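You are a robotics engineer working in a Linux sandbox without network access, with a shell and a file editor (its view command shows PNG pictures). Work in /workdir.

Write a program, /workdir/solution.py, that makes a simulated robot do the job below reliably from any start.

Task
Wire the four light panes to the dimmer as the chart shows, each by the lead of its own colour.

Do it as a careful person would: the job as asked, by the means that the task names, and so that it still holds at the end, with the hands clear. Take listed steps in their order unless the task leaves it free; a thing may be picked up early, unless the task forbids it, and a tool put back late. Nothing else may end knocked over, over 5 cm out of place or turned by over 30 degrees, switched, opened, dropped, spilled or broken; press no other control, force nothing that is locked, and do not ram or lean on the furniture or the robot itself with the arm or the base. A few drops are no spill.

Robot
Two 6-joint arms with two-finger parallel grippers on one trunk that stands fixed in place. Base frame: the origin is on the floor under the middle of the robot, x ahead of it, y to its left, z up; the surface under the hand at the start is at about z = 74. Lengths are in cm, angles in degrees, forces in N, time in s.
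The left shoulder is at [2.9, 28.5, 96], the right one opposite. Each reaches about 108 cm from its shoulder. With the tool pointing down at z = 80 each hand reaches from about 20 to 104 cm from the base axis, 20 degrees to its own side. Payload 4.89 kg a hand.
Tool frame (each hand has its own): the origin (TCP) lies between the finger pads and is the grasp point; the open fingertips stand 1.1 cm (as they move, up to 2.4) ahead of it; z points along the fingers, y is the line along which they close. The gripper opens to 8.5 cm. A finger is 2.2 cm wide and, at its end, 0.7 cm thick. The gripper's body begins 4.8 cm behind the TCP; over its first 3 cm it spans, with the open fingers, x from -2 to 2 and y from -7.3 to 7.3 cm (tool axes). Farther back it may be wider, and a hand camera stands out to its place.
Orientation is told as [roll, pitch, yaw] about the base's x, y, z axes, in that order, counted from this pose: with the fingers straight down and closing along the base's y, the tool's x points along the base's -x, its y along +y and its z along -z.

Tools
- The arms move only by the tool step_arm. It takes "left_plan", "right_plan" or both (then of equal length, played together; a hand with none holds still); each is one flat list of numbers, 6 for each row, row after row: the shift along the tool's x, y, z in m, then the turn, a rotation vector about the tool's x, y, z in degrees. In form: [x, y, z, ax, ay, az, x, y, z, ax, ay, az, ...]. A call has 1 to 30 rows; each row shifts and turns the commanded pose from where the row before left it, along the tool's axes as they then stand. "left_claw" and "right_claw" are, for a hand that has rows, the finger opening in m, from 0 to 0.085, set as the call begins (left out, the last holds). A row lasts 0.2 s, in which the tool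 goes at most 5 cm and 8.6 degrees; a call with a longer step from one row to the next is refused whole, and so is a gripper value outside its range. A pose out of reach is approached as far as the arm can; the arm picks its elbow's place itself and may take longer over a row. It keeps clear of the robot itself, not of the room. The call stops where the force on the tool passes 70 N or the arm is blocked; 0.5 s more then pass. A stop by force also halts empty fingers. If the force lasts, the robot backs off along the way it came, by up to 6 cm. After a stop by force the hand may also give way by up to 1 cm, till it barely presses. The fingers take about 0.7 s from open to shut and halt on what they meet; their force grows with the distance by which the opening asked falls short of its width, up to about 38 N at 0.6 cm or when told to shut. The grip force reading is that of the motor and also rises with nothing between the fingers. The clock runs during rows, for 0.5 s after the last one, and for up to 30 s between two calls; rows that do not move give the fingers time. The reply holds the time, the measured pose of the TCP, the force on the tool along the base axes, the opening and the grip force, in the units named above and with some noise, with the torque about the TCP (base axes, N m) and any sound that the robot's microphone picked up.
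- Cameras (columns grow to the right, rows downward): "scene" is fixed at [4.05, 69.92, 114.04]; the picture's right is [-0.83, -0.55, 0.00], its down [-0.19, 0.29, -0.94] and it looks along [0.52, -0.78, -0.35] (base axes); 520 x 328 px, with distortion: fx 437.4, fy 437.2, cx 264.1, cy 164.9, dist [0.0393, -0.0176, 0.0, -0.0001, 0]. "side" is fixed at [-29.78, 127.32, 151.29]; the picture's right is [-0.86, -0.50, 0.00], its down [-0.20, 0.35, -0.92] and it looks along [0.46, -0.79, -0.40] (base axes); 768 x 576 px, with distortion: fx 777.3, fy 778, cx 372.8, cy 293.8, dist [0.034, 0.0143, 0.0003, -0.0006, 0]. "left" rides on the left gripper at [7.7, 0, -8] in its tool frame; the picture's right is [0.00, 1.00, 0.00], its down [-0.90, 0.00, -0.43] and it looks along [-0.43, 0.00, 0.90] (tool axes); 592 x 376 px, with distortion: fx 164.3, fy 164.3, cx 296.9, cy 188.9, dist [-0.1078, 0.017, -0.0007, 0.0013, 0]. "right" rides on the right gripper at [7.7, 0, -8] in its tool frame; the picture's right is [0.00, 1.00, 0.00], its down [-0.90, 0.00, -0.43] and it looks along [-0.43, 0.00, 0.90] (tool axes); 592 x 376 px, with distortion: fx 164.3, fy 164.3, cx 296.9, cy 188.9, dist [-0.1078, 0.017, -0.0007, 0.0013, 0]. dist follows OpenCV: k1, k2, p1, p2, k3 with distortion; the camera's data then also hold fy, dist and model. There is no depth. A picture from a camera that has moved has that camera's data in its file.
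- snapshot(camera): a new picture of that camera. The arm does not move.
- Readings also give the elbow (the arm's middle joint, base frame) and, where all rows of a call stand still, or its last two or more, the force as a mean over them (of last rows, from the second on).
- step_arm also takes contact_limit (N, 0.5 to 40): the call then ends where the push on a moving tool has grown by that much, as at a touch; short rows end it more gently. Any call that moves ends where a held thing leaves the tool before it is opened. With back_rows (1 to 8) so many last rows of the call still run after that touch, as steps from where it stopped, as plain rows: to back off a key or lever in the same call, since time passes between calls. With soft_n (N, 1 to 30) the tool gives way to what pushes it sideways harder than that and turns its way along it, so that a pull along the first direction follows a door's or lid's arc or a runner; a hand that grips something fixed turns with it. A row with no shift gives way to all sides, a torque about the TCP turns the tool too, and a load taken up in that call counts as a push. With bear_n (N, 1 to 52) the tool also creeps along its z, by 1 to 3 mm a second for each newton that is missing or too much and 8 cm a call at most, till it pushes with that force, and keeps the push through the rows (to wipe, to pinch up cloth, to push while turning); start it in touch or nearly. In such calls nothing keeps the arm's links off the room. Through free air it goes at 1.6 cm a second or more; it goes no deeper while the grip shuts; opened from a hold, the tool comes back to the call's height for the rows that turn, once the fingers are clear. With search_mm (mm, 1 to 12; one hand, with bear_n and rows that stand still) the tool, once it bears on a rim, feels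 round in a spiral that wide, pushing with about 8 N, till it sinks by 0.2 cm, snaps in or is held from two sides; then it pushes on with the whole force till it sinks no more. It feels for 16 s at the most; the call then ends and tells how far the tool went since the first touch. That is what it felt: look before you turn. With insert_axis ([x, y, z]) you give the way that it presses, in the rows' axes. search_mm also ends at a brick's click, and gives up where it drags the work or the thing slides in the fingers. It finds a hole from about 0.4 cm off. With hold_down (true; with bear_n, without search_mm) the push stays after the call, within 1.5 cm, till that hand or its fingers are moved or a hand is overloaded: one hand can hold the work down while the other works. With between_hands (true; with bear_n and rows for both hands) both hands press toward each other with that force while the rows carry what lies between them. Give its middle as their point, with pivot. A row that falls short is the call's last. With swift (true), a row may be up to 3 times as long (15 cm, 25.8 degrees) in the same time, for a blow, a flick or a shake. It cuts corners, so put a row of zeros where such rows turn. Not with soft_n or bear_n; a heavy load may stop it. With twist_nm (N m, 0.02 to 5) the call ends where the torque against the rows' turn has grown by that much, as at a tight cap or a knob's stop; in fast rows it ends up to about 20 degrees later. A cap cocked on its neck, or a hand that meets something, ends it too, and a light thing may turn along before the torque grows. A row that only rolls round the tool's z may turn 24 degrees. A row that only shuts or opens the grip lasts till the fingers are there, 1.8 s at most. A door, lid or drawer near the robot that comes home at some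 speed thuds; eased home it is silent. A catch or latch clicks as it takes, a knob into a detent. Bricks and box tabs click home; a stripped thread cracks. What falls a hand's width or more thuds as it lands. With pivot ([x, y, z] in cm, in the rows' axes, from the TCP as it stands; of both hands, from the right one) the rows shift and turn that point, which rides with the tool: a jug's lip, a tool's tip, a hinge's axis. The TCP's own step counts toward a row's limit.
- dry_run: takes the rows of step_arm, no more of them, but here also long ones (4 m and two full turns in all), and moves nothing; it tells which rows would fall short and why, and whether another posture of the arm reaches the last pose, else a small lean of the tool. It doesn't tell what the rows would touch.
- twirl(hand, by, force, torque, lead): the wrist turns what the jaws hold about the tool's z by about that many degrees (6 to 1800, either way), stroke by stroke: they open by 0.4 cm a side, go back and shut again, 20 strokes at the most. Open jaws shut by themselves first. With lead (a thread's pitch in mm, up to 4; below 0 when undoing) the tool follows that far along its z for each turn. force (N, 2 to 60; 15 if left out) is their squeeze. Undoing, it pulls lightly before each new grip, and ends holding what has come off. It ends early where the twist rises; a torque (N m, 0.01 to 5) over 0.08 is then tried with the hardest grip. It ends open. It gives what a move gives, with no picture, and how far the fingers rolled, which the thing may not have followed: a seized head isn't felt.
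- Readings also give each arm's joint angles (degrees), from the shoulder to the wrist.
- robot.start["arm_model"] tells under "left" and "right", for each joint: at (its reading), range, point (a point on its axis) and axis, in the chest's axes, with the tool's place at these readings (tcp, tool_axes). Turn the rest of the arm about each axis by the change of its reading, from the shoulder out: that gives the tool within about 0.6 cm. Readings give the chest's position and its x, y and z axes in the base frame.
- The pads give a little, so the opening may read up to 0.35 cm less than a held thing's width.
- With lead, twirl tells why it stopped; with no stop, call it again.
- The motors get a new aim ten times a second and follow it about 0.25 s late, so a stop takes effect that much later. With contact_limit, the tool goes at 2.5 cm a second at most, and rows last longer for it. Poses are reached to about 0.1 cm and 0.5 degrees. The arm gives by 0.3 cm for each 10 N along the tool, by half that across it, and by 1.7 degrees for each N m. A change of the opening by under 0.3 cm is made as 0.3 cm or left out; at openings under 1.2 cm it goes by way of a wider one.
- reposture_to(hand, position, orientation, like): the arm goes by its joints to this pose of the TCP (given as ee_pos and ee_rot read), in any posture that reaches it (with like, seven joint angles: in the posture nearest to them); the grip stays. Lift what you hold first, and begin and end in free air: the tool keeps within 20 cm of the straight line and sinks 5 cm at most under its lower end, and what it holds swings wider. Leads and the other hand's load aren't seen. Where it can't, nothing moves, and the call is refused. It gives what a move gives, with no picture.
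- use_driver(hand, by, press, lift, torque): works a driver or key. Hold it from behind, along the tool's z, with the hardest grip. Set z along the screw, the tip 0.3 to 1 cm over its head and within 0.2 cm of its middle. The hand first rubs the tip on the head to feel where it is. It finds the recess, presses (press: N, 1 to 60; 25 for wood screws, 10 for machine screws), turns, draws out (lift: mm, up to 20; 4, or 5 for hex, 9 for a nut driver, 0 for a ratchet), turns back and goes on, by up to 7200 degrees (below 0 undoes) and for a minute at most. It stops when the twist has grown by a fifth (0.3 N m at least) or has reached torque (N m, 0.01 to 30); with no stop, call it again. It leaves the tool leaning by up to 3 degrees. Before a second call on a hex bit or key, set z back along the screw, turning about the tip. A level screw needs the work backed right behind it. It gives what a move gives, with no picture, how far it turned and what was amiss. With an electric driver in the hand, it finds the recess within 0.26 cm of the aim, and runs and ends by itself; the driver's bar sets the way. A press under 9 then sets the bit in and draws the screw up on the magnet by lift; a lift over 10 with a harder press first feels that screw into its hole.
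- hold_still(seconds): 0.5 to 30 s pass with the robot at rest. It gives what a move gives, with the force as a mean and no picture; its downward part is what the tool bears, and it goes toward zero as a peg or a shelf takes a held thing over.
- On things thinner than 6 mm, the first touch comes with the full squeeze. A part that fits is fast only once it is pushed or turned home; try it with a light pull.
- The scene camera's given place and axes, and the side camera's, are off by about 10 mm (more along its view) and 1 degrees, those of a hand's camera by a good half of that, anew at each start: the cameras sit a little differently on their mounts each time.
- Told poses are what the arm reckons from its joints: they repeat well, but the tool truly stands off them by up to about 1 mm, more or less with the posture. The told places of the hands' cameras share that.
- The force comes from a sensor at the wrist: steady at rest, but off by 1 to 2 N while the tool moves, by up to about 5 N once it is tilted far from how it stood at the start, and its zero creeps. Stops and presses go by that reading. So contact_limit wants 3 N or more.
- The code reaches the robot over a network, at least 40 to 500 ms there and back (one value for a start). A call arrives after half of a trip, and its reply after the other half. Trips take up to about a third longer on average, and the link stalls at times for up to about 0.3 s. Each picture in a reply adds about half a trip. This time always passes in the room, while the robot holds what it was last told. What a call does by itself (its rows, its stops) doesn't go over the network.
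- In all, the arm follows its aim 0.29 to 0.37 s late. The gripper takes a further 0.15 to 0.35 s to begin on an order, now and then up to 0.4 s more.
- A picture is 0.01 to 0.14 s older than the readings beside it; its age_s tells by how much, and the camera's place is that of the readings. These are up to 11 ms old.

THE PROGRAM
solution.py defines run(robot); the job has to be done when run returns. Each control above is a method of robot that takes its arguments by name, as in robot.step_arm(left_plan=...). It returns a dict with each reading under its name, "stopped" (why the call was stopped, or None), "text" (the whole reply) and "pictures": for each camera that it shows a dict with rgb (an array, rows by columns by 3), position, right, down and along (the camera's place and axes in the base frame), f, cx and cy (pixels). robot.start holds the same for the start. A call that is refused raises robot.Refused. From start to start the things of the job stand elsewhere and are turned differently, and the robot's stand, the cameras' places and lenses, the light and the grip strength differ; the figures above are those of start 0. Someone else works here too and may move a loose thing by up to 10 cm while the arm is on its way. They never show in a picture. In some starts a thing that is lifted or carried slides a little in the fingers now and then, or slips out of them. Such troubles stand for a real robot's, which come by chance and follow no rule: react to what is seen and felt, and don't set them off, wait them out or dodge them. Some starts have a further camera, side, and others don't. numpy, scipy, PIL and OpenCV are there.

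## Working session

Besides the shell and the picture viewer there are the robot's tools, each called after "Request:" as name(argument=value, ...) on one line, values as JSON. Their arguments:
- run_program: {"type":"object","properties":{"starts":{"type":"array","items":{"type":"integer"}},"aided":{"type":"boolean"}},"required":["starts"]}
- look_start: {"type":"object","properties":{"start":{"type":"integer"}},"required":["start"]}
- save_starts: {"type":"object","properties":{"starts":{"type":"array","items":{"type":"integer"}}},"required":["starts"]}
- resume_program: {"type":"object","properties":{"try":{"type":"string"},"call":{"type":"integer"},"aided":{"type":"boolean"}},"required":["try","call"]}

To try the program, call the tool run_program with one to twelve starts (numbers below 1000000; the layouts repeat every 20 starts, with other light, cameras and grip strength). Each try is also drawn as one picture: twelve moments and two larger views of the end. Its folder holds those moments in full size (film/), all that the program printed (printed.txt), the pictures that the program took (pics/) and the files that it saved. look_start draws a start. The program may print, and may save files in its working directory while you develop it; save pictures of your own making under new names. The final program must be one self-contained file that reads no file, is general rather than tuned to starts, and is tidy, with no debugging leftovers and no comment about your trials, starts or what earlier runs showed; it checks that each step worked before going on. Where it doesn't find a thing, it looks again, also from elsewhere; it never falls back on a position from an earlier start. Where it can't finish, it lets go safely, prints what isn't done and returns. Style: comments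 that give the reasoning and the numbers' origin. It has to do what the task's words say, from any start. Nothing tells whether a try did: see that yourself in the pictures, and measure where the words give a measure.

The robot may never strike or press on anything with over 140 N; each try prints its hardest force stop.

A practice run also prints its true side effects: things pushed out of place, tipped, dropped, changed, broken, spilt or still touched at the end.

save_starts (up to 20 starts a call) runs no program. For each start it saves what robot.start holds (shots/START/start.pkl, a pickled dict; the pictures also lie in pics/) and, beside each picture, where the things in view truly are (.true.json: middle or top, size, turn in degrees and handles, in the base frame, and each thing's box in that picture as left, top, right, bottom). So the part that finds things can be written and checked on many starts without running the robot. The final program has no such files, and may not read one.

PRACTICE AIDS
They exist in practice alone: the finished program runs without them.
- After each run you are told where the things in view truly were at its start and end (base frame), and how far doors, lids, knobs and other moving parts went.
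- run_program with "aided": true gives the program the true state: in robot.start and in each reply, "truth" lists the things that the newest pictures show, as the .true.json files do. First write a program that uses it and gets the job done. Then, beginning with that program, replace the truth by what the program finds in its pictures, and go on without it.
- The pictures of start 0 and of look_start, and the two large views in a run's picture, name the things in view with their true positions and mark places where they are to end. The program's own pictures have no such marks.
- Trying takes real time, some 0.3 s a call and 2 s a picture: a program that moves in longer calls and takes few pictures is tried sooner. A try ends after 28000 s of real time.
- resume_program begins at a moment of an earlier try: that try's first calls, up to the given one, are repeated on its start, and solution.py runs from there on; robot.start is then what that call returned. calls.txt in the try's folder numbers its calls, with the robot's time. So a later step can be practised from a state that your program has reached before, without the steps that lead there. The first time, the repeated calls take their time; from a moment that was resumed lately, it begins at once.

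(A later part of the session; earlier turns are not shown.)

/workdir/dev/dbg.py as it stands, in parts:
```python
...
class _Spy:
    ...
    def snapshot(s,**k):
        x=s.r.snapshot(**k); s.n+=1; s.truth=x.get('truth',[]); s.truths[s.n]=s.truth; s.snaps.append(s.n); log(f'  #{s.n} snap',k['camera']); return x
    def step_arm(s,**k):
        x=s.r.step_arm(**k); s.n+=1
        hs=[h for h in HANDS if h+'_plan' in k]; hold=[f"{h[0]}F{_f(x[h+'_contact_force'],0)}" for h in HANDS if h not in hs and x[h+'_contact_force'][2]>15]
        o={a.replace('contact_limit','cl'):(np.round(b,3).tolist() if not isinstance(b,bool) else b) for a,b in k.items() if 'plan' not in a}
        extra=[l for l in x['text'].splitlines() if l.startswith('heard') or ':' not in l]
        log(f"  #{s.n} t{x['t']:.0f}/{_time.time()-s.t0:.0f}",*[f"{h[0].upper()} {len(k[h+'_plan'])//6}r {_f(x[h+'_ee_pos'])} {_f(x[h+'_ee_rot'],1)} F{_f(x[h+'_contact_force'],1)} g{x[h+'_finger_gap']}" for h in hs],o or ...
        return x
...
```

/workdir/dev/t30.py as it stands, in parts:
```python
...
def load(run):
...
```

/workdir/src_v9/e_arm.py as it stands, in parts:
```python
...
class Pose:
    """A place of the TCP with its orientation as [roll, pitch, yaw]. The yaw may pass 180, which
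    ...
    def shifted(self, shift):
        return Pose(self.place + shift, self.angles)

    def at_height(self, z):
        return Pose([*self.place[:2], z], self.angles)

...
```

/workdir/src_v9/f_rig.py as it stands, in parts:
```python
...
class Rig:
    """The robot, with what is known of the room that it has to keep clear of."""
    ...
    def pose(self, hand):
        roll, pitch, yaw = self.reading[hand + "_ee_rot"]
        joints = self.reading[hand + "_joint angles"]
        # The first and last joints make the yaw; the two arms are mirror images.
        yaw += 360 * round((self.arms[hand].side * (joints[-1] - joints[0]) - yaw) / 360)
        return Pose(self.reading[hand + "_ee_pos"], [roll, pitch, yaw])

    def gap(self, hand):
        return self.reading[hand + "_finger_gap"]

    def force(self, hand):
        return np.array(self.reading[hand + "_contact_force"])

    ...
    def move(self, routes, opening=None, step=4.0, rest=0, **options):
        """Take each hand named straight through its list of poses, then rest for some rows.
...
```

```bash
cd /workdir && awk '$2>720 && $2<960' runs/057_start406/calls.txt | tr '\n' ';'; ls runs/057_start406/pics | tr '\n' ' ' | cut -c1-6000; cat dev/dbg.py; cat dev/mkw7.py; cat dev/pic.py
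```

```text
350 722.2 s step_arm;351 724.2 s step_arm;352 725.5 s step_arm;353 726.9 s step_arm;354 730.6 s step_arm;355 733.8 s step_arm;356 733.9 s snapshot;357 734.0 s snapshot;358 737.7 s step_arm;359 740.1 s step_arm;360 740.1 s snapshot;361 740.2 s snapshot;362 744.1 s step_arm;363 748.3 s step_arm;364 748.3 s snapshot;365 751.2 s step_arm;366 751.2 s snapshot;367 753.6 s step_arm;368 755.1 s step_arm;369 756.7 s step_arm;370 763.7 s step_arm;371 767.4 s step_arm;372 770.2 s step_arm;373 771.5 s step_arm;374 775.2 s step_arm;375 777.1 s step_arm;376 778.5 s step_arm;377 779.8 s step_arm;378 783.8 s step_arm;379 786.9 s step_arm;380 790.1 s step_arm;381 790.2 s snapshot;382 790.3 s snapshot;383 793.5 s step_arm;384 795.5 s step_arm;385 795.5 s snapshot;386 795.6 s snapshot;387 799.7 s step_arm;388 801.9 s step_arm;389 801.9 s snapshot;390 802.0 s snapshot;391 807.0 s step_arm;392 810.1 s step_arm;393 814.9 s step_arm;394 817.9 s step_arm;395 821.0 s step_arm;396 821.1 s snapshot;397 821.2 s snapshot;398 824.6 s step_arm;399 826.5 s step_arm;400 826.6 s snapshot;401 826.7 s snapshot;402 830.6 s step_arm;403 832.7 s step_arm;404 832.8 s snapshot;405 832.9 s snapshot;406 837.4 s step_arm;407 840.5 s step_arm;408 844.1 s step_arm;409 845.2 s step_arm;410 848.4 s step_arm;411 851.5 s step_arm;412 854.7 s step_arm;413 854.8 s snapshot;414 854.9 s snapshot;415 858.2 s step_arm;416 860.4 s step_arm;417 860.4 s snapshot;418 860.5 s snapshot;419 864.7 s step_arm;420 866.9 s step_arm;421 866.9 s snapshot;422 867.0 s snapshot;423 871.1 s step_arm;424 873.8 s step_arm;425 875.8 s step_arm;426 876.7 s step_arm;427 879.9 s step_arm;428 883.1 s step_arm;429 886.2 s step_arm;430 886.3 s snapshot;431 886.4 s snapshot;432 890.1 s step_arm;433 892.0 s step_arm;434 892.1 s snapshot;435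 892.2 s snapshot;436 896.4 s step_arm;437 898.6 s step_arm;438 898.6 s snapshot;439 898.7 s snapshot;440 902.8 s step_arm;441 905.2 s step_arm;442 907.2 s step_arm;443 908.1 s step_arm;444 912.1 s step_arm;445 915.2 s step_arm;446 918.4 s step_arm;447 918.5 s snapshot;448 918.6 s snapshot;449 921.9 s step_arm;450 923.9 s step_arm;451 924.0 s snapshot;452 924.1 s snapshot;453 928.4 s step_arm;454 930.5 s step_arm;455 930.6 s snapshot;456 930.7 s snapshot;457 935.4 s step_arm;458 937.5 s step_arm;459 940.3 s step_arm;460 941.2 s step_arm;461 945.2 s step_arm;462 948.4 s step_arm;463 951.5 s step_arm;464 951.6 s snapshot;465 951.7 s snapshot;466 955.1 s step_arm;467 957.2 s step_arm;468 957.3 s snapshot;469 957.4 s snapshot;000_left.json 000_left.png 000_right.json 000_right.png 000_scene.json 000_scene.png 000_side.json 000_side.png 005_left.json 005_left.png 006_right.json 006_right.png 009_left.json 009_left.png 010_right.json 010_right.png 014_left.json 014_left.png 015_right.json 015_right.png 019_left.json 019_left.png 021_left.json 021_left.png 024_left.json 024_left.png 026_left.json 026_left.png 029_left.json 029_left.png 033_right.json 033_right.png 035_right.json 035_right.png 038_right.json 038_right.png 040_right.json 040_right.png 043_right.json 043_right.png 047_left.json 047_left.png 051_left.json 051_left.png 052_right.json 052_right.png 056_left.json 056_left.png 057_right.json 057_right.png 061_left.json 061_left.png 064_left.json 064_left.png 078_left.json 078_left.png 087_left.json 087_left.png 109_left.json 109_left.png 110_right.json 110_right.png 114_left.json 114_left.png 115_right.json 115_right.png 130_left.json 130_left.png 131_right.json 131_right.png 134_left.json 134_left.png 135_right.json 135_right.png 139_left.json 139_left.png 141_left.json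 141_left.png 151_left.json 151_left.png 159_left.json 159_left.png 178_left.json 178_left.png 179_right.json 179_right.png 182_left.json 182_left.png 183_right.json 183_right.png 187_left.json 187_left.png 198_left.json 198_left.png 199_right.json 199_right.png 203_left.json 203_left.png 204_right.json 204_right.png 207_left.json 207_left.png 209_left.json 209_left.png 219_left.json 219_left.png 227_left.json 227_left.png 246_left.json 246_left.png 247_right.json 247_right.png 251_left.json 251_left.png 252_right.json 252_right.png 255_left.json 255_left.png 257_left.json 257_left.png 265_left.json 265_left.png 272_left.json 272_left.png 290_left.json 290_left.png 291_right.json 291_right.png 294_left.json 294_left.png 295_right.json 295_right.png 299_right.json 299_right.png 301_right.json 301_right.png 310_right.json 310_right.png 318_right.json 318_right.png 338_left.json 338_left.png 339_right.json 339_right.png 342_left.json 342_left.png 343_right.json 343_right.png 346_right.json 346_right.png 348_right.json 348_right.png 359_right.json 359_right.png 367_right.json 367_right.png 384_left.json 384_left.png 385_right.json 385_right.png 388_left.json 388_left.png 389_right.json 389_right.png 402_left.json 402_left.png 403_right.json 403_right.png 407_left.json 407_left.png 408_right.json 408_right.png 411_right.json 411_right.png 413_right.json 413_right.png 429_left.json 429_left.png 430_right.json 430_right.png 433_left.json 433_left.png 434_right.json 434_right.png 437_left.json 437_left.png 438_right.json 438_right.png 445_left.json 445_left.png 446_right.json 446_right.png 449_left.json 449_left.png 450_right.json 450_right.png 453_left.json 453_left.png 454_right.json 454_right.png 462_left.json 462_left.png 463_right.json 463_right.png 466_left.json 466_left.png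 467_right.json 467_right.png 471_left.json 471_left.png 472_right.json 472_right.png 480_left.json 480_left.png 481_right.json 481_right.png 484_left.json 484_left.png 485_right.json 485_right.png 488_left.json 488_left.png 489_right.json 489_right.png 498_left.json 498_left.png 499_right.json 499_right.png 502_left.json 502_left.png 503_right.json 503_right.png 506_left.json 506_left.png 507_right.json 507_right.png 515_left.json 515_left.png 516_right.json 516_right.png 519_left.json 519_left.png 520_right.json 520_right.png 524_left.json 524_left.png 525_right.json 525_right.png 533_left.json 533_left.png 534_right.json 534_right.png 537_left.json 537_left.png 538_right.json 538_right.png 541_left.json 541_left.png 542_right.json 542_right.png 551_left.json 551_left.png 552_right.json 552_right.png 555_left.json 555_left.png 556_right.json 556_right.png 559_left.json 559_left.png 560_right.json 560_right.png 568_left.json 568_left.png 569_right.json 569_right.png 572_left.json 572_left.png 573_right.json 573_right.png 576_left.json 576_left.png 577_right.json 577_right.png 583_left.json 583_left.png 584_right.json 584_right.png 587_left.json 587_left.png 588_right.json 588_right.png 591_left.json 591_left.png 592_right.json 592_right.png 600_left.json 600_left.png 601_right.json 601_right.png 604_left.json 604_left.png 605_right.json 605_right.png 608_left.json 608_left.png 609_right.json 609_right.png 615_left.json 615_left.png 616_right.json 616_right.png 619_left.json 619_left.png 620_right.json 620_right.png 623_left.json 623_left.png 624_right.json 624_right.png 629_left.json 629_left.png 630_right.json 630_right.png 633_left.json 633_left.png 634_right.json 634_right.png 637_left.json 637_left.png 638_right.json 638_right.png 643_left.json 643_left.png 644_right.json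 644_right.png 647_left.json 647_left.png 648_right.json 648_right.png 652_left.json 652_left.png 653_right.json 653_right.png 658_left.json 658_left.png 659_right.json 659_right.png 662_left.json 662_left.png 663_right.json 663_right.png 666_left.json 666_left.png 667_right.json 667_right.png 675_left.json 675_left.png 676_right.json 676_right.png 679_left.json 679_left.png 680_right.json 680_right.png 683_left.json 683_left.png 684_right.json 684_right.png 690_left.json 690_left.png 691_right.json 691_right.png 694_left.json 694_left.png 695_right.json 695_right.png 698_left.json 698_left.png 699_right.json 699_right.png 707_left.json 707_left.png 708_right.json 708_right.png 711_left.json 711_left.png 712_right.json 712_right.png 715_left.json 715_left.png 716_right.json 716_right.png 725_left.json 725_left.png 726_right.json 726_right.png 729_left.json 729_left.png 730_right.json 730_right.png 733_left.json 733_left.png 734_right.json 734_right.png 742_left.json 742_left.png 743_right.json 743_right.png 746_left.json 746_left.png 747_right.json 747_right.png 750_left.json 750_left.png 751_right.json 751_right.png 756_left.json 756_left.png 757_right.json 757_right.png 760_left.json 760_left.png 761_right.json 761_right.png 765_left.json 765_left.png 766_right.json 766_right.png 774_left.json 77

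# ======== dev overlay (never part of the final program)
import time as _time, pickle as _pickle
_f=lambda a,n=2:'['+','.join(f'{v:.{n}f}' for v in np.ravel(a))+']'
_LOG=open('log.txt','w')
def log(*a): print(*a,file=_LOG,flush=True)
class _Spy:
    def __init__(s,r): s.r=r; s.start=r.start; s.Refused=r.Refused; s.n=0; s.truth=[]; s.truths={}; s.snaps=[]; s.t0=_time.time()
    def snapshot(s,**k):
        x=s.r.snapshot(**k); s.n+=1; s.truth=x.get('truth',[]); s.truths[s.n]=s.truth; s.snaps.append(s.n); log(f'  #{s.n} snap',k['camera']); return x
    def step_arm(s,**k):
        x=s.r.step_arm(**k); s.n+=1
        hs=[h for h in HANDS if h+'_plan' in k]; hold=[f"{h[0]}F{_f(x[h+'_contact_force'],0)}" for h in HANDS if h not in hs and x[h+'_contact_force'][2]>15]
        o={a.replace('contact_limit','cl'):(np.round(b,3).tolist() if not isinstance(b,bool) else b) for a,b in k.items() if 'plan' not in a}
        extra=[l for l in x['text'].splitlines() if l.startswith('heard') or ':' not in l]
        log(f"  #{s.n} t{x['t']:.0f}/{_time.time()-s.t0:.0f}",*[f"{h[0].upper()} {len(k[h+'_plan'])//6}r {_f(x[h+'_ee_pos'])} {_f(x[h+'_ee_rot'],1)} F{_f(x[h+'_contact_force'],1)} g{x[h+'_finger_gap']}" for h in hs],o or '',('STOP '+x['stopped'].replace('stopped in row','row').replace('the force on the tool changed by as much as was asked','limit').split(';')[0][:90]) if x['stopped'] else '',*extra,*hold)
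        return x
    def __getattr__(s,a): return getattr(s.r,a)
def _d(x):
    if isinstance(x,Grasp): return f"Grasp({x.hand} {x.plug.colour} {_f(x.plug.middle[:2])} h{x.plug.heading:.0f} s{x.plug.score:.2f} to={(x.socket[0].kinds[0],x.socket[1]) if x.socket else None} {_f(x.pose.place)} {_f(x.pose.angles,0)} o{x.opening:.1f}{' CORD' if x.by_cord else ''})"
    if isinstance(x,Box): return f"Box({x.kinds[0]} {_f(x.middle)} {x.yaw:.1f} {list(x.plugged)})"
    if isinstance(x,Pose): return f"{_f(x.place)}{_f(x.angles,0)}"
    if isinstance(x,(tuple,list)): return '('+' '.join(map(_d,x))+')'
    if isinstance(x,View): return 'V'
    if isinstance(x,np.ndarray): return _f(x,1)
    if isinstance(x,Plug): return f'Plug({x.colour} {_f(x.middle)} h{x.heading:.0f} s{x.score:.2f})'
    if isinstance(x,float): return f'{x:.2f}'
    if callable(x): return 'fn'
    return str(x)
_LOOKS=[]
def _trace(name):
    f=getattr(Job,name,None)
    if f is None: return
    def g(self,*a,**k):
        if name not in ('make_way','follow_box','pairings','aim','choose','carry','grasp_for'): log('>',name,_d(a))
        try: r=f(self,*a,**k)
        except Trouble as e:
            log('! TROUBLE in',name,':',e)
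            if not getattr(e,'told',0): e.told=1; print(f'#{self.robot.n} {name}: {e}'.replace('stopped in row','row').replace('the force on the tool changed by as much as was asked','limit').split(';')[0][:100])
            raise
        if name=='pairings':
            r=list(r)
            if r: log('<',name,_d([(p,s[0].kinds[0],s[1]) for p,s in r]))
        elif name=='look_over':
            _LOOKS.append(([(len(self.robot.snaps)-4+k,self.robot.snaps[k-4],v.camera.mount.copy(),v.camera.white) for k,v in enumerate(self.views)],[(b.kinds,b.middle.copy(),b.yaw,dict(b.plugged)) for b in self.boxes],[(t['name'],t.get('centre')) for n in self.robot.snaps[-4:] for t in self.robot.truths[n]]))
            _pickle.dump(_LOOKS,open('looks.pkl','wb'))
            if self.doubtful: print('#',self.robot.n,'doubtful',_d(self.doubtful))
        elif name=='inspect':
            if self.doubtful: print('#',self.robot.n,'stands out',_d(self.doubtful))
        elif (r is not None and (name!='make_way' or r)) or name=='choose': log('<',name,_d(r),_d(a[0]) if name in('follow_box','grasp_for') else '')
        return r
    setattr(Job,name,g)
for _n in 'blind_grasp calibrate follow_box choose take hold_box find_hole push_home press_again plug_in put_down aim pairings carry look_over grasp_for draw_out brace lift_screen release_screen make_way haul_in inspect'.split(): _trace(_n)
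_so=stands_out
def stands_out(view,box,index,colour):
    home=box.at(-BODY_LENGTH/2,box.offsets[index]); p=fit_plug(view,colour,home-0.4*unit(box.yaw),[box.yaw],0.9,0.05)
    log('  standout',box.kinds[0],index,f'{(home-p.middle)@unit(box.yaw):.2f} {p.score:.2f}'); return _so(view,box,index,colour)
_run=run
def run(robot):
    spy=_Spy(robot)
    _run(spy)
    print('calls',spy.n,'real',round(_time.time()-spy.t0))
# mkw7.py run:call ... -> dev/w7.py, a resume harness with the job's state at these calls
import sys,pickle,re,numpy as np
C=[]
for a in sys.argv[1:]:
    run,call=a.split(':'); call=int(call)
    L=pickle.load(open(f'/workdir/runs/{run}/looks.pkl','rb'))
    k=min(range(len(L)),key=lambda k:abs(L[k][0][0][1]-call)); vs,bs,_=L[k]
    t=float([l for l in open(f'/workdir/runs/{run}/calls.txt') if l.split()[0]==str(call)][0].split()[1])
    near=27.5 if bs[0][1][0]>57.3 else 22.5
    C.append((t,[(v[2].tolist(),v[3].tolist()) for v in vs[:2]],[(b[0],b[1].tolist(),float(b[2]),b[3]) for b in bs],near))
open('/workdir/dev/w7.py','w').write(f'''
CASES={C!r}
def _run(robot):
    J=Job(robot)
    _,cams,bs,J.edge=min(CASES,key=lambda c:abs(c[0]-robot.start['t']))
    for h,(m,w) in zip(HANDS,cams): J.cameras[h].mount[:]=m; J.cameras[h].white=np.array(w,np.float32)
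    for k,m,y,p in bs: J.boxes.append(Box(k,m,y)); J.boxes[-1].plugged=p
    J.wanted=[(J.boxes[0],i,c) for i,c in enumerate(('red','green','blue','amber'))]+[(b,i,c) for b in J.boxes[1:] for i,c in enumerate(b.kinds)]
    try: J.wire()
    except Trouble as t: print('Giving up:',t)
    J.stand_clear(); J.report()
''')
# pic.py run scale cols call...: tiles the pictures of these calls (upper part), enlarged
import sys,re,glob,os,cv2,numpy as np
run=sys.argv[1]; sc=float(sys.argv[2]); cols=int(sys.argv[3])
fs=[f for f in sorted(glob.glob(f'/workdir/runs/{run}/pics/*.png'),key=lambda f:int(os.path.basename(f).split('_')[0])) if not os.path.basename(f).startswith('000') and ('left' in f or 'right' in f)]
calls=[int(m.group(1)) for m in re.finditer(r'#(\d+) snap',open(f'/workdir/runs/{run}/log.txt').read())]
assert len(fs)==len(calls),(len(fs),len(calls))
T=[]
for a in sys.argv[4:]:
    c=int(a.rstrip('c')); k=int(np.argmin(np.abs(np.array(calls)-c))); im=cv2.imread(fs[k])
    im=cv2.resize(im[100:250,197:397],None,fx=sc*2.96,fy=sc*2.96*260/444,interpolation=cv2.INTER_CUBIC) if a.endswith('cc') else cv2.resize(im[95:225,149:445],None,fx=2*sc,fy=2*sc,interpolation=cv2.INTER_CUBIC) if a.endswith('c') else cv2.resize(im[:260],None,fx=sc,fy=sc,interpolation=cv2.INTER_CUBIC)
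    cv2.putText(im,f'#{calls[k]}',(3,14),0,.5,(0,255,255),1); T.append(im)
T+=[T[0]*0]*(-len(T)%cols)
cv2.imwrite('/tmp/a.png',np.vstack([np.hstack(T[i:i+cols]) for i in range(0,len(T),cols)]))
```

```bash
cd /workdir && cat > /tmp/tile.py <<'E'
import sys,cv2,json,numpy as np
run=sys.argv[1]; sc=float(sys.argv[2]); cols=int(sys.argv[3]); T=[]
for n in sys.argv[4:]:
    im=cv2.imread(f'/workdir/runs/{run}/pics/{n}.png'); j=json.load(open(f'/workdir/runs/{run}/pics/{n}.json'))
    im=cv2.resize(im[:260],None,fx=sc,fy=sc,interpolation=cv2.INTER_CUBIC)
    cv2.putText(im,n+' '+str(np.round(j['position'],0)),(3,14),0,.5,(0,255,255),1); T.append(im)
T+=[T[0]*0]*(-len(T)%cols)
cv2.imwrite('/tmp/a.png',np.vstack([np.hstack(T[i:i+cols]) for i in range(0,len(T),cols)]))
E
python3 /tmp/tile.py 057_start406 1.3 2 407_left 408_right 411_right 413_right 433_left 434_right 437_left 438_right 453_left 454_right; cat runs/057_start406/pics/411_right.json
```

```text
{"position": [44.9, -1.93, 93.11], "right": [-0.9141, -0.4055, 0.0003], "down": [-0.3661, 0.8256, 0.4293], "along": [-0.1743, 0.3923, -0.9031], "f": 164.3, "cx": 296.9, "cy": 188.9, "fy": 164.3, "dist": [-0.1078, 0.017, -0.0007, 0.0013, 0], "model": "radial", "age_s": 0.026}
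```

View /tmp/a.png

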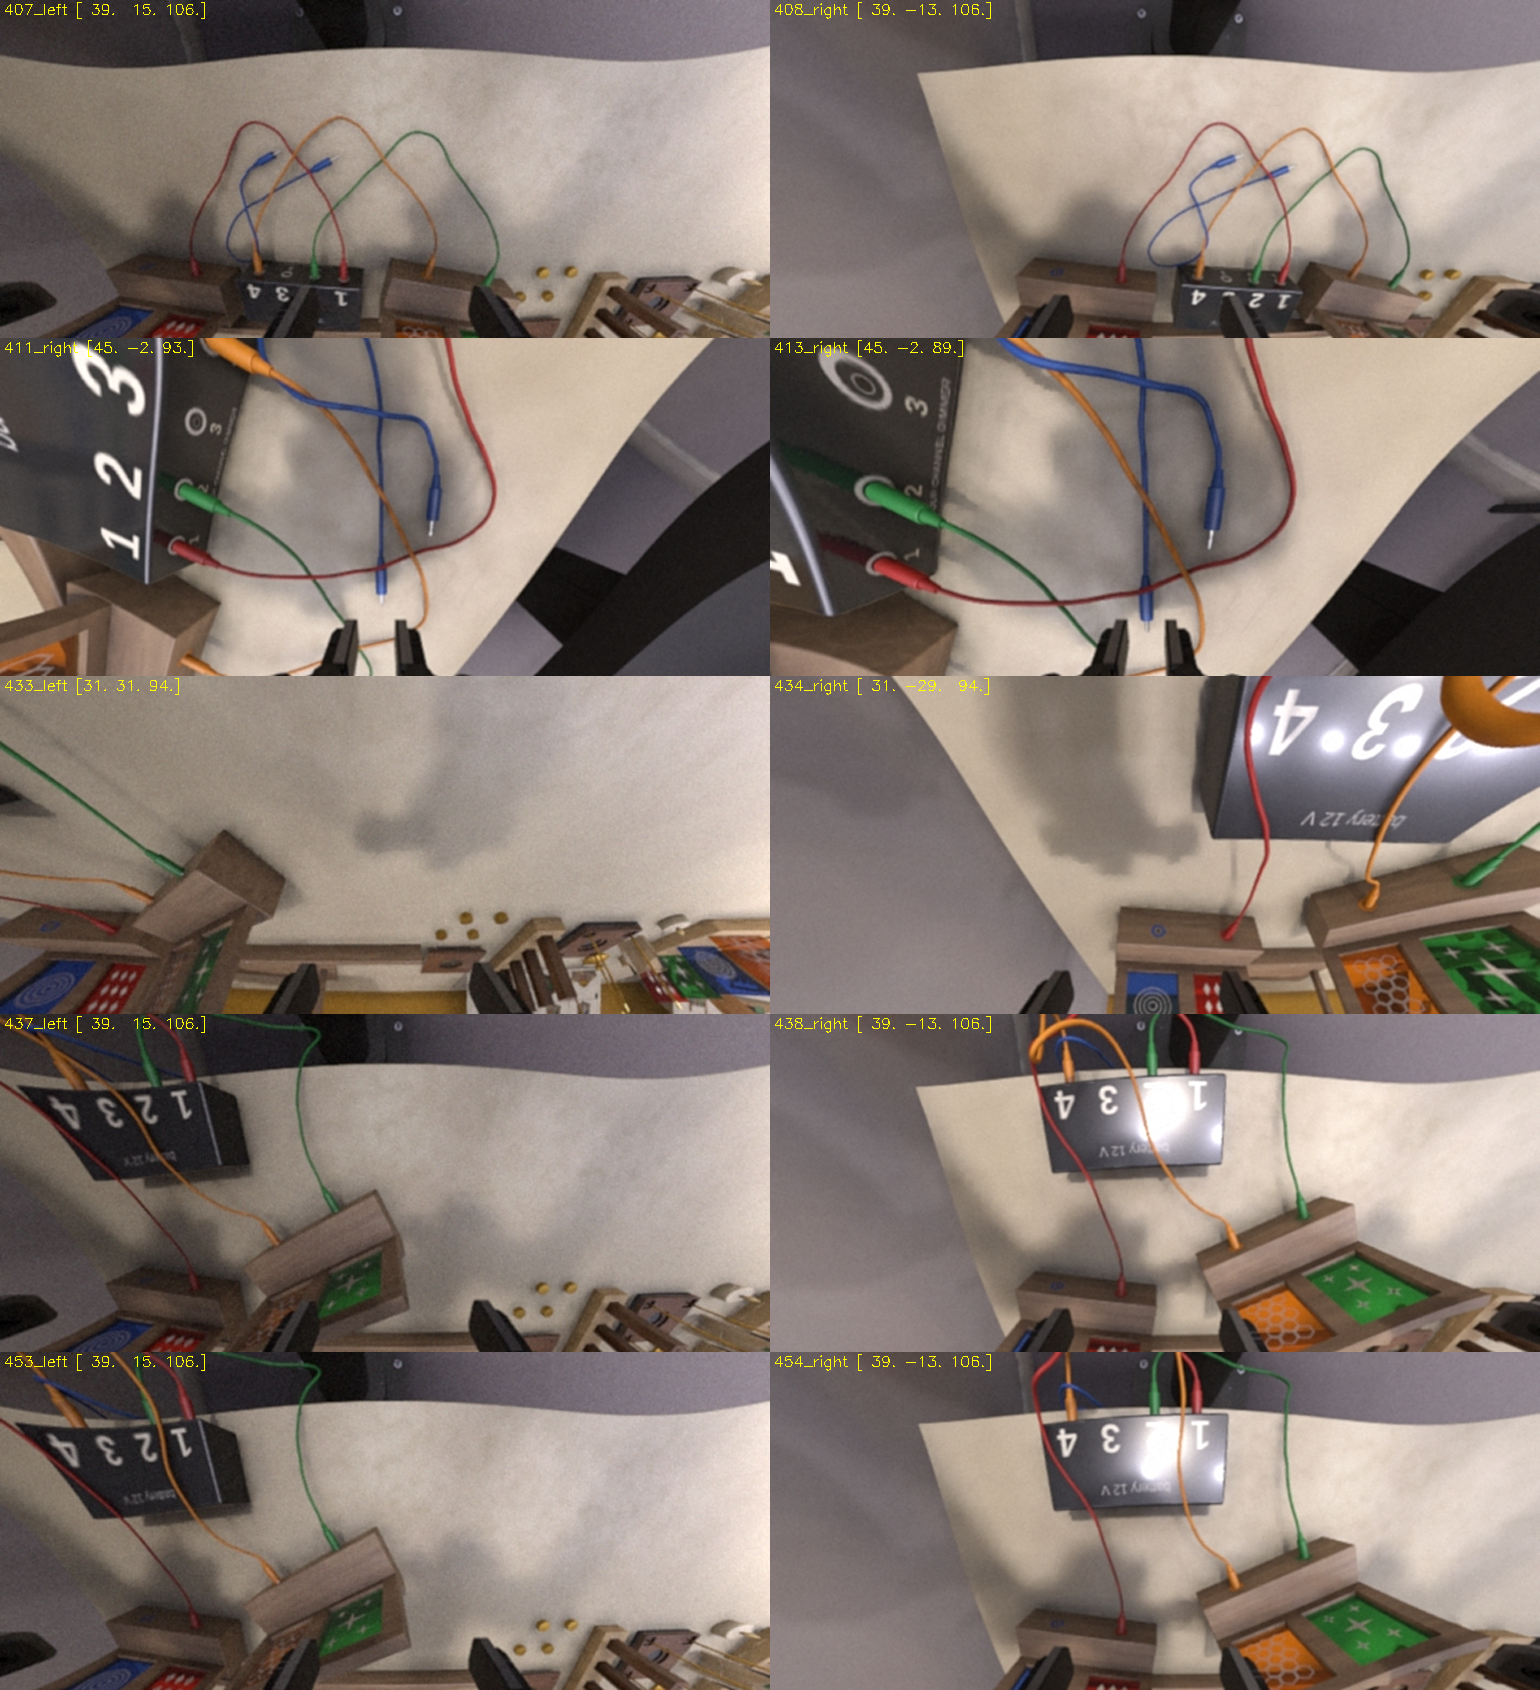

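```bash
cd /workdir && cp solution.py final_057.py && cat > solution.py <<'E'
import numpy as np
def run(robot):
    s=robot.start
    for k in s:
        if k.startswith('right_') or k in('t','stopped'): print(k,s[k])
    print(s.get('text'))
    for c in ('right','scene','side','left'):
        try: robot.snapshot(camera=c)
        except Exception as e: print(c,e)
E
```

```text
(no output)
```

Request:
resume_program(try="057_start406", call=377)

```text
start 406: the program ran to its end; ended at 780 s after 4 calls; force stops 0; side effects: lp amber lead is still touched; lp red lead is still touched; picture: runs/058_start406/film.png
truly, at the start (base frame, cm): green lead middle [48.5, -19.1, 74.3]; green plug middle [47.3, -5.6, 74.6], turned -109.0 degrees; green plug middle [52.1, -4.2, 74.6], turned -178.0 degrees; amber lead middle [36.8, 27.0, 74.2]; amber plug middle [34.6, 12.6, 74.5], turned 14.0 degrees; amber plug middle [39.4, 12.6, 74.5], turned 5.0 degrees; red lead middle [48.0, 26.5, 74.2]; red plug middle [45.5, 12.1, 74.5], turned 13.0 degrees; red plug middle [50.3, 12.1, 74.5], turned 5.0 degrees; blue lead middle [48.9, -7.6, 74.2]; blue plug middle [38.4, 2.5, 74.5], turned 37.0 degrees; blue plug middle [42.3, 5.4, 74.5], turned 42.0 degrees; red and blue screen middle [61.6, -23.9, 83.9], turned -98.0 degrees; green and amber screen middle [63.4, 24.4, 83.9], turned -103.0 degrees; wiring chart middle [83.4, 1.5, 91.3], turned -99.0 degrees; dimmer middle [62.2, 0.2, 77.3], turned -95.0 degrees
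truly, at the end (base frame, cm): green lead middle [45.7, 18.3, 75.7]; green plug middle [59.0, 30.7, 78.2], turned 74.0 degrees; green plug middle [56.7, 3.0, 78.2], turned 82.0 degrees; amber lead middle [45.3, 4.2, 80.0]; amber plug middle [55.9, -6.2, 78.2], turned -92.0 degrees; amber plug middle [56.7, 20.7, 78.2], turned 78.0 degrees; red lead middle [45.5, -7.0, 79.7]; red plug middle [56.6, -18.1, 78.2], turned -104.0 degrees; red plug middle [57.1, 7.6, 78.2], turned 86.0 degrees; blue lead middle [49.4, -10.5, 75.5]; blue plug middle [42.3, -3.1, 74.6], turned -13.0 degrees; blue plug middle [39.2, -6.1, 74.8], turned 24.0 degrees; dimmer middle [62.2, 0.2, 77.3], turned -95.0 degrees; red and blue screen middle [61.6, -23.9, 83.9], turned -98.0 degrees; green and amber screen middle [63.4, 24.4, 83.9], turned -103.0 degrees; wiring chart middle [83.4, 1.5, 91.3], turned -99.0 degrees
stopped None
t 779.8
right_ee_pos [42.44, -3.66, 84.98]
right_ee_rot [-0.1, 0.2, 84.6]
right_contact_force [0.6, 1.1, -0.5]
right_moment [-0.06, 0.05, -0.02]
right_finger_gap 2.24
right_gripper_force 0.2
right_joint angles [31.9, 17.9, 0.0, 116.1, 134.0, 90.2, -52.7]
right_elbow [16.69, -34.5, 136.39]
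t: 779.8
left_ee_pos: [35.98, 38.04, 117.93]
left_ee_rot: [-0.2, 0.0, 0.0]
left_contact_force: [0.1, 0.6, 0.1]
left_moment: [-0.1, 0.0, -0.01]
left_finger_gap: 2.16
left_gripper_force: 0.1
left_joint angles: [-19.0, -29.6, 0.0, 106.0, 76.3, 89.8, -19.0]
left_elbow: [-13.61, 34.49, 132.99]
right_ee_pos: [42.44, -3.66, 84.98]
right_ee_rot: [-0.1, 0.2, 84.6]
right_contact_force: [0.6, 1.1, -0.5]
right_moment: [-0.06, 0.05, -0.02]
right_finger_gap: 2.24
right_gripper_force: 0.2
right_joint angles: [31.9, 17.9, 0.0, 116.1, 134.0, 90.2, -52.7]
right_elbow: [16.69, -34.5, 136.39]
right joints allow a turn about the tool's z of: [220.0, -120.0]
chest position: [0.01, 0.0, 96.01]
chest axes: [[1.0, 0.0, 0.0], [0.0, 1.0, 0.0], [0.0, 0.0, 1.0]]
```

View /workdir/runs/057_start406/film/07_777s.png

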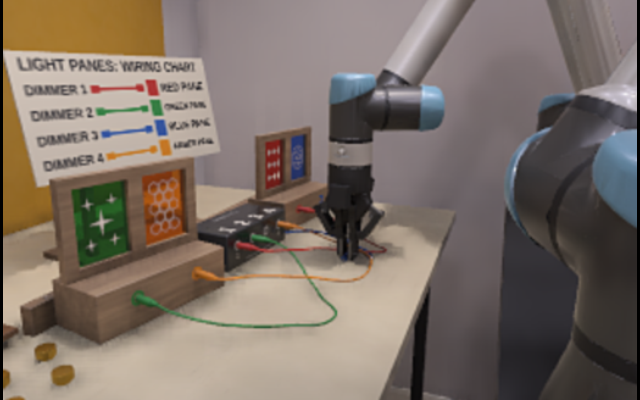

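```bash
cd /workdir && cp final_057.py solution.py && ls runs/058_start406/pics && python3 - <<'E'
import cv2,glob,numpy as np
d='/workdir/runs/058_start406/pics/'
f=lambda s:cv2.imread(sorted(glob.glob(d+'*_'+s+'.png'))[-1])
r,sc,sd=f('right'),f('scene'),f('side')
a=cv2.resize(r,None,fx=2,fy=2,interpolation=cv2.INTER_CUBIC)
b=cv2.resize(sc[120:260,190:380],(592,436),interpolation=cv2.INTER_CUBIC)
c=cv2.resize(sd[200:380,280:520],(592,436),interpolation=cv2.INTER_CUBIC)
cv2.imwrite('/tmp/a.png',np.vstack([a,np.hstack([b,c])]))
E
```

```text
427_right.json
427_right.png
428_scene.json
428_scene.png
429_side.json
429_side.png
430_left.json
430_left.png
```

View /tmp/a.png

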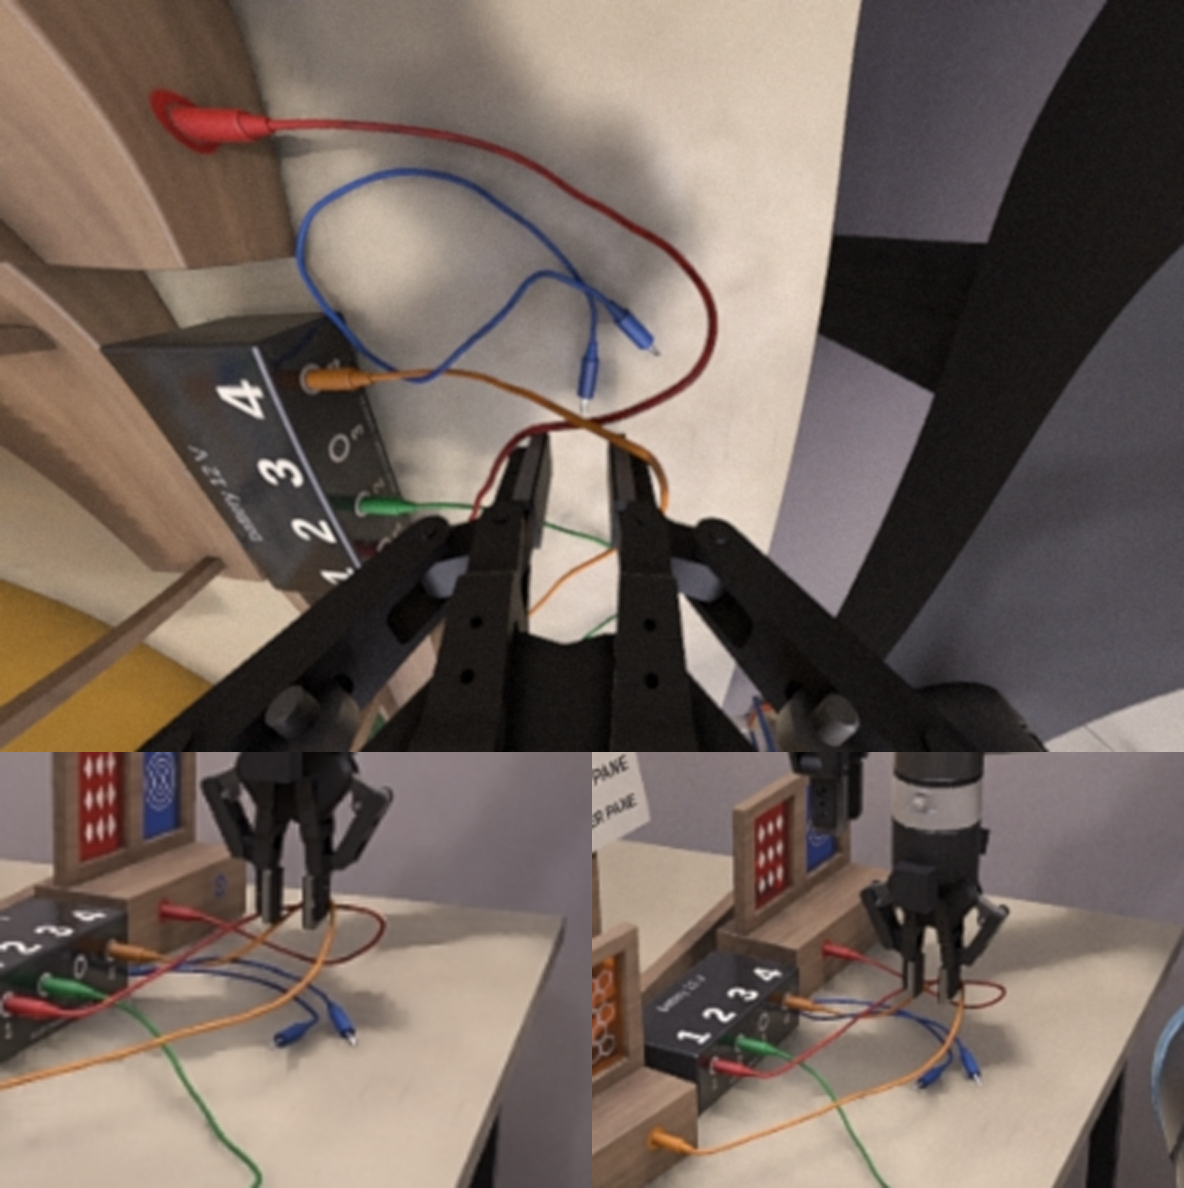

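```bash
cd /workdir && cat > solution.py <<'E'
import numpy as np
def run(robot):
    for k in range(7):
        r=robot.step_arm(right_plan=[0,0,-0.03,0,0,0],contact_limit=4.5)
        print(r['t'],r['right_ee_pos'],r['right_contact_force'],r['stopped'])
        robot.snapshot(camera='scene')
E
```

```text
(no output)
```

Request:
resume_program(try="057_start406", call=377)

```text
start 406: the program ran to its end; ended at 791 s after 14 calls; force stops 0; side effects: lp amber lead is still touched; picture: runs/059_start406/film.png
truly, at the start (base frame, cm): green lead middle [48.5, -19.1, 74.3]; green plug middle [47.3, -5.6, 74.6], turned -109.0 degrees; green plug middle [52.1, -4.2, 74.6], turned -178.0 degrees; amber lead middle [36.8, 27.0, 74.2]; amber plug middle [34.6, 12.6, 74.5], turned 14.0 degrees; amber plug middle [39.4, 12.6, 74.5], turned 5.0 degrees; red lead middle [48.0, 26.5, 74.2]; red plug middle [45.5, 12.1, 74.5], turned 13.0 degrees; red plug middle [50.3, 12.1, 74.5], turned 5.0 degrees; blue lead middle [48.9, -7.6, 74.2]; blue plug middle [38.4, 2.5, 74.5], turned 37.0 degrees; blue plug middle [42.3, 5.4, 74.5], turned 42.0 degrees; red and blue screen middle [61.6, -23.9, 83.9], turned -98.0 degrees; green and amber screen middle [63.4, 24.4, 83.9], turned -103.0 degrees; wiring chart middle [83.4, 1.5, 91.3], turned -99.0 degrees; dimmer middle [62.2, 0.2, 77.3], turned -95.0 degrees
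truly, at the end (base frame, cm): green lead middle [44.8, 20.7, 75.7]; green plug middle [59.0, 30.7, 78.2], turned 74.0 degrees; green plug middle [55.6, 5.5, 78.2], turned 68.0 degrees; amber lead middle [46.6, 4.6, 85.1]; amber plug middle [52.4, -3.2, 78.4], turned -50.0 degrees; amber plug middle [56.7, 20.6, 78.3], turned 69.0 degrees; red lead middle [44.9, -4.3, 76.5]; red plug middle [56.6, -18.1, 78.2], turned -104.0 degrees; red plug middle [57.1, 9.8, 78.2], turned 71.0 degrees; blue lead middle [46.9, -7.5, 76.1]; blue plug middle [41.5, -2.8, 74.6], turned -28.0 degrees; blue plug middle [38.5, -5.8, 74.6], turned 18.0 degrees; dimmer middle [60.2, 1.4, 77.3], turned -110.0 degrees; red and blue screen middle [61.6, -23.9, 83.9], turned -98.0 degrees; green and amber screen middle [63.4, 24.4, 83.9], turned -103.0 degrees; wiring chart middle [83.4, 1.5, 91.3], turned -99.0 degrees
781.7 [42.51, -3.6, 87.97] [1.3, 1.5, -1.2] None
783.8 [42.53, -3.66, 90.83] [4.6, 0.5, -3.1] None
786.0 [42.58, -3.63, 93.27] [3.6, 1.9, -3.7] stopped in row 1 (right hand): the force on the tool changed by as much as was asked; the commanded pose now lies on the row's line, as far along as the tool got
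787.3 [42.56, -3.6, 93.66] [3.7, 2.3, -4.3] stopped in row 1 (right hand): the force on the tool changed by as much as was asked; the commanded pose now lies on the row's line, as far along as the tool got
788.6 [42.54, -3.61, 93.81] [3.9, 2.2, -4.4] stopped in row 1 (right hand): the force on the tool changed by as much as was asked; the commanded pose now lies on the row's line, as far along as the tool got
790.0 [42.61, -3.54, 94.0] [4.9, 2.2, -5.2] stopped in row 1 (right hand): the force on the tool changed by as much as was asked; the commanded pose now lies on the row's line, as far along as the tool got
791.2 [42.54, -3.55, 94.04] [4.4, 3.0, -5.1] stopped in row 1 (right hand): the force on the tool changed by as much as was asked; the commanded pose now lies on the row's line, as far along as the tool got
```

```bash
cd /workdir && cp final_057.py solution.py && python3 - <<'E'
import cv2,glob,numpy as np
d='/workdir/runs/059_start406/pics/'
fs=sorted(glob.glob(d+'*_scene.png')); print(fs)
T=[cv2.resize(cv2.imread(f)[40:260,170:380],None,fx=1.8,fy=1.8,interpolation=cv2.INTER_CUBIC) for f in fs[-8:]]
T+=[T[0]*0]*(-len(T)%4)
cv2.imwrite('/tmp/a.png',np.vstack([np.hstack(T[i:i+4]) for i in range(0,len(T),4)]))
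E
```

```text
['/workdir/runs/059_start406/pics/429_scene.png', '/workdir/runs/059_start406/pics/431_scene.png', '/workdir/runs/059_start406/pics/433_scene.png', '/workdir/runs/059_start406/pics/435_scene.png', '/workdir/runs/059_start406/pics/437_scene.png', '/workdir/runs/059_start406/pics/439_scene.png', '/workdir/runs/059_start406/pics/441_scene.png']
```

View /tmp/a.png

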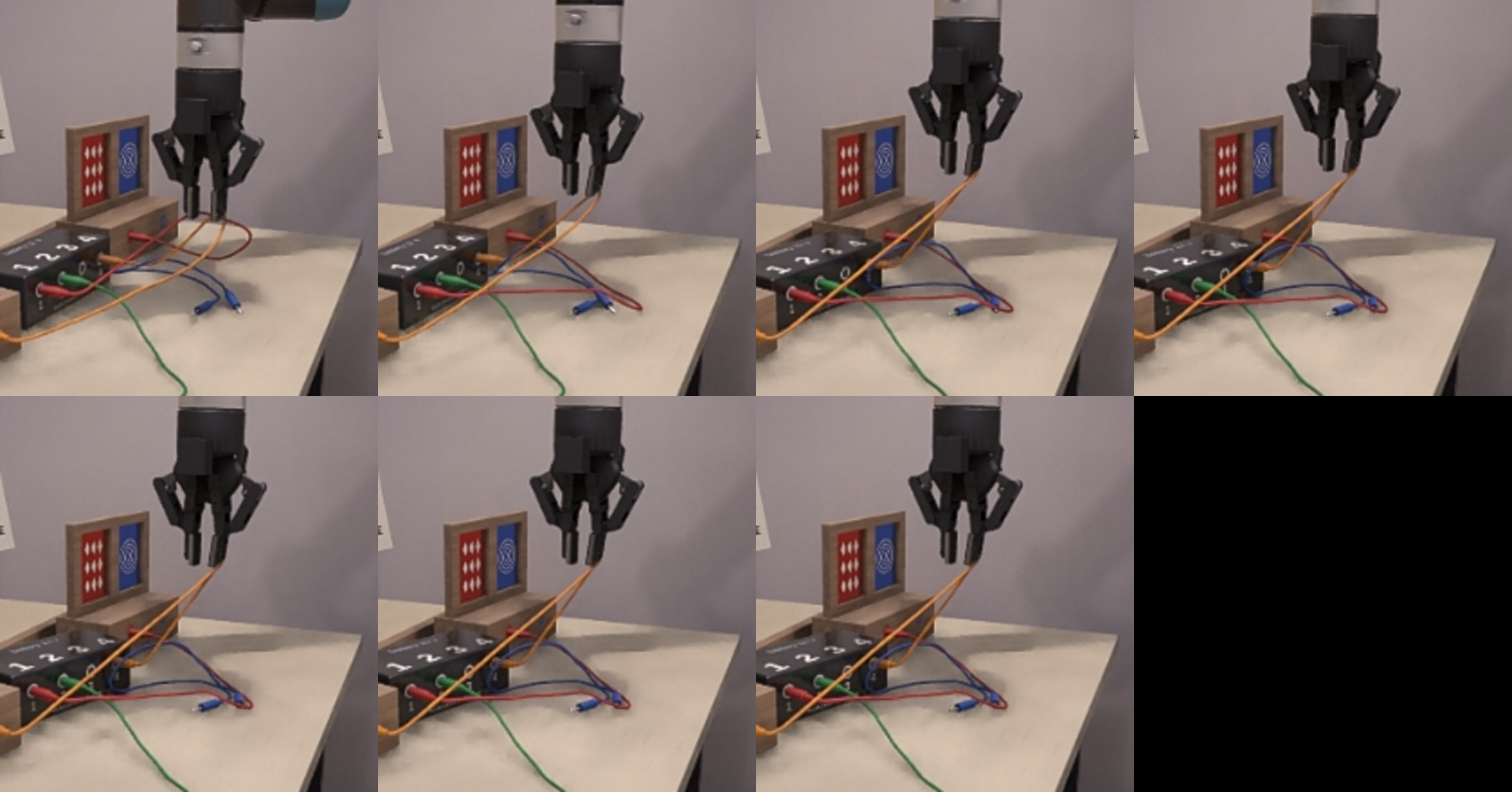

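```bash
cd /workdir && cat > /tmp/exp1.py <<'E'

def run(robot):
    R=Rig(robot); h='right'
    def st(tag,s=None):
        print(tag,R.reading['t'],R.pose(h).place,R.pose(h).angles,R.force(h),R.gap(h),(s or '')[:30]); robot.snapshot(camera='scene'); robot.snapshot(camera='right')
    s=R.move({h:[R.pose(h).at_height(103)]},contact_limit=3); st('rise',s)
    f=R.force(h)*[1,1,0]; f/=np.linalg.norm(f)
    s=R.move({h:[R.pose(h).at_height(85).shifted(4*f)]},rest=1); st('slack',s)
    s=R.move({h:[R.pose(h).at_height(103)]},contact_limit=3); st('rise',s)
    if s:
        s=R.move({h:[R.pose(h).at_height(85)]},0.0,rest=3); st('shut',s)
        s=R.move({h:[R.pose(h).at_height(103)]},contact_limit=3); st('rise',s)
    if s:
        p=R.pose(h)
        s=R.move({h:[R.pose(h).at_height(85),Pose(p.at_height(85).place,p.angles-[0,0,90])]},rest=1); st('turn',s)
        s=R.move({h:[R.pose(h).at_height(103)]},contact_limit=3); st('rise',s)
E
cat src/[a-f]_*.py /tmp/exp1.py > solution.py
cat > /tmp/sc.py <<'E'
import cv2,glob,numpy as np,sys
d=f'/workdir/runs/{sys.argv[1]}/pics/'
fs=sorted(glob.glob(d+'*_scene.png')); rs=sorted(glob.glob(d+'*_right.png'))
T=[np.vstack([cv2.resize(cv2.imread(f)[40:260,170:380],(378,396),interpolation=cv2.INTER_CUBIC),cv2.resize(cv2.imread(r)[160:300,210:380],(378,311),interpolation=cv2.INTER_CUBIC)]) for f,r in zip(fs,rs)][-8:]
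T+=[T[0]*0]*(-len(T)%4)
cv2.imwrite('/tmp/a.png',np.vstack([np.hstack(T[i:i+4]) for i in range(0,len(T),4)]))
E
```

```text
(no output)
```

Request:
resume_program(try="057_start406", call=377)

```text
start 406: the program ran to its end; ended at 793 s after 9 calls; force stops 0; side effects: none; picture: runs/060_start406/film.png
truly, at the start (base frame, cm): green lead middle [48.5, -19.1, 74.3]; green plug middle [47.3, -5.6, 74.6], turned -109.0 degrees; green plug middle [52.1, -4.2, 74.6], turned -178.0 degrees; amber lead middle [36.8, 27.0, 74.2]; amber plug middle [34.6, 12.6, 74.5], turned 14.0 degrees; amber plug middle [39.4, 12.6, 74.5], turned 5.0 degrees; red lead middle [48.0, 26.5, 74.2]; red plug middle [45.5, 12.1, 74.5], turned 13.0 degrees; red plug middle [50.3, 12.1, 74.5], turned 5.0 degrees; blue lead middle [48.9, -7.6, 74.2]; blue plug middle [38.4, 2.5, 74.5], turned 37.0 degrees; blue plug middle [42.3, 5.4, 74.5], turned 42.0 degrees; red and blue screen middle [61.6, -23.9, 83.9], turned -98.0 degrees; green and amber screen middle [63.4, 24.4, 83.9], turned -103.0 degrees; wiring chart middle [83.4, 1.5, 91.3], turned -99.0 degrees; dimmer middle [62.2, 0.2, 77.3], turned -95.0 degrees
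truly, at the end (base frame, cm): green lead middle [45.7, 18.3, 75.7]; green plug middle [59.0, 30.7, 78.2], turned 74.0 degrees; green plug middle [56.7, 3.0, 78.2], turned 82.0 degrees; amber lead middle [44.3, 5.4, 76.3]; amber plug middle [55.9, -6.1, 78.2], turned -89.0 degrees; amber plug middle [56.7, 20.7, 78.2], turned 78.0 degrees; red lead middle [44.3, -5.6, 76.2]; red plug middle [56.6, -18.1, 78.2], turned -104.0 degrees; red plug middle [57.1, 7.6, 78.2], turned 85.0 degrees; blue lead middle [48.7, -10.0, 75.2]; blue plug middle [42.1, -3.0, 74.6], turned -18.0 degrees; blue plug middle [38.1, -4.2, 74.6], turned 32.0 degrees; dimmer middle [62.2, 0.2, 77.3], turned -95.0 degrees; red and blue screen middle [61.6, -23.9, 83.9], turned -98.0 degrees; green and amber screen middle [63.4, 24.4, 83.9], turned -103.0 degrees; wiring chart middle [83.4, 1.5, 91.3], turned -99.0 degrees
rise 782.6 [42.55 -3.68 89.49] [-0.1  0.3 84.6] [ 0.9  0.5 -0.7] 2.24 stopped in row 2 (right hand):
slack 784.2 [46.   -1.66 84.99] [ 0.   0.3 84.6] [0.9 0.  0.5] 2.24 
rise 792.3 [ 45.96  -1.72 102.99] [-0.1  0.3 84.6] [ 1.1 -0.1 -0.1] 2.24
```

```bash
cd /workdir && cp final_057.py solution.py && python3 /tmp/sc.py 060_start406
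```

```text
(no output)
```

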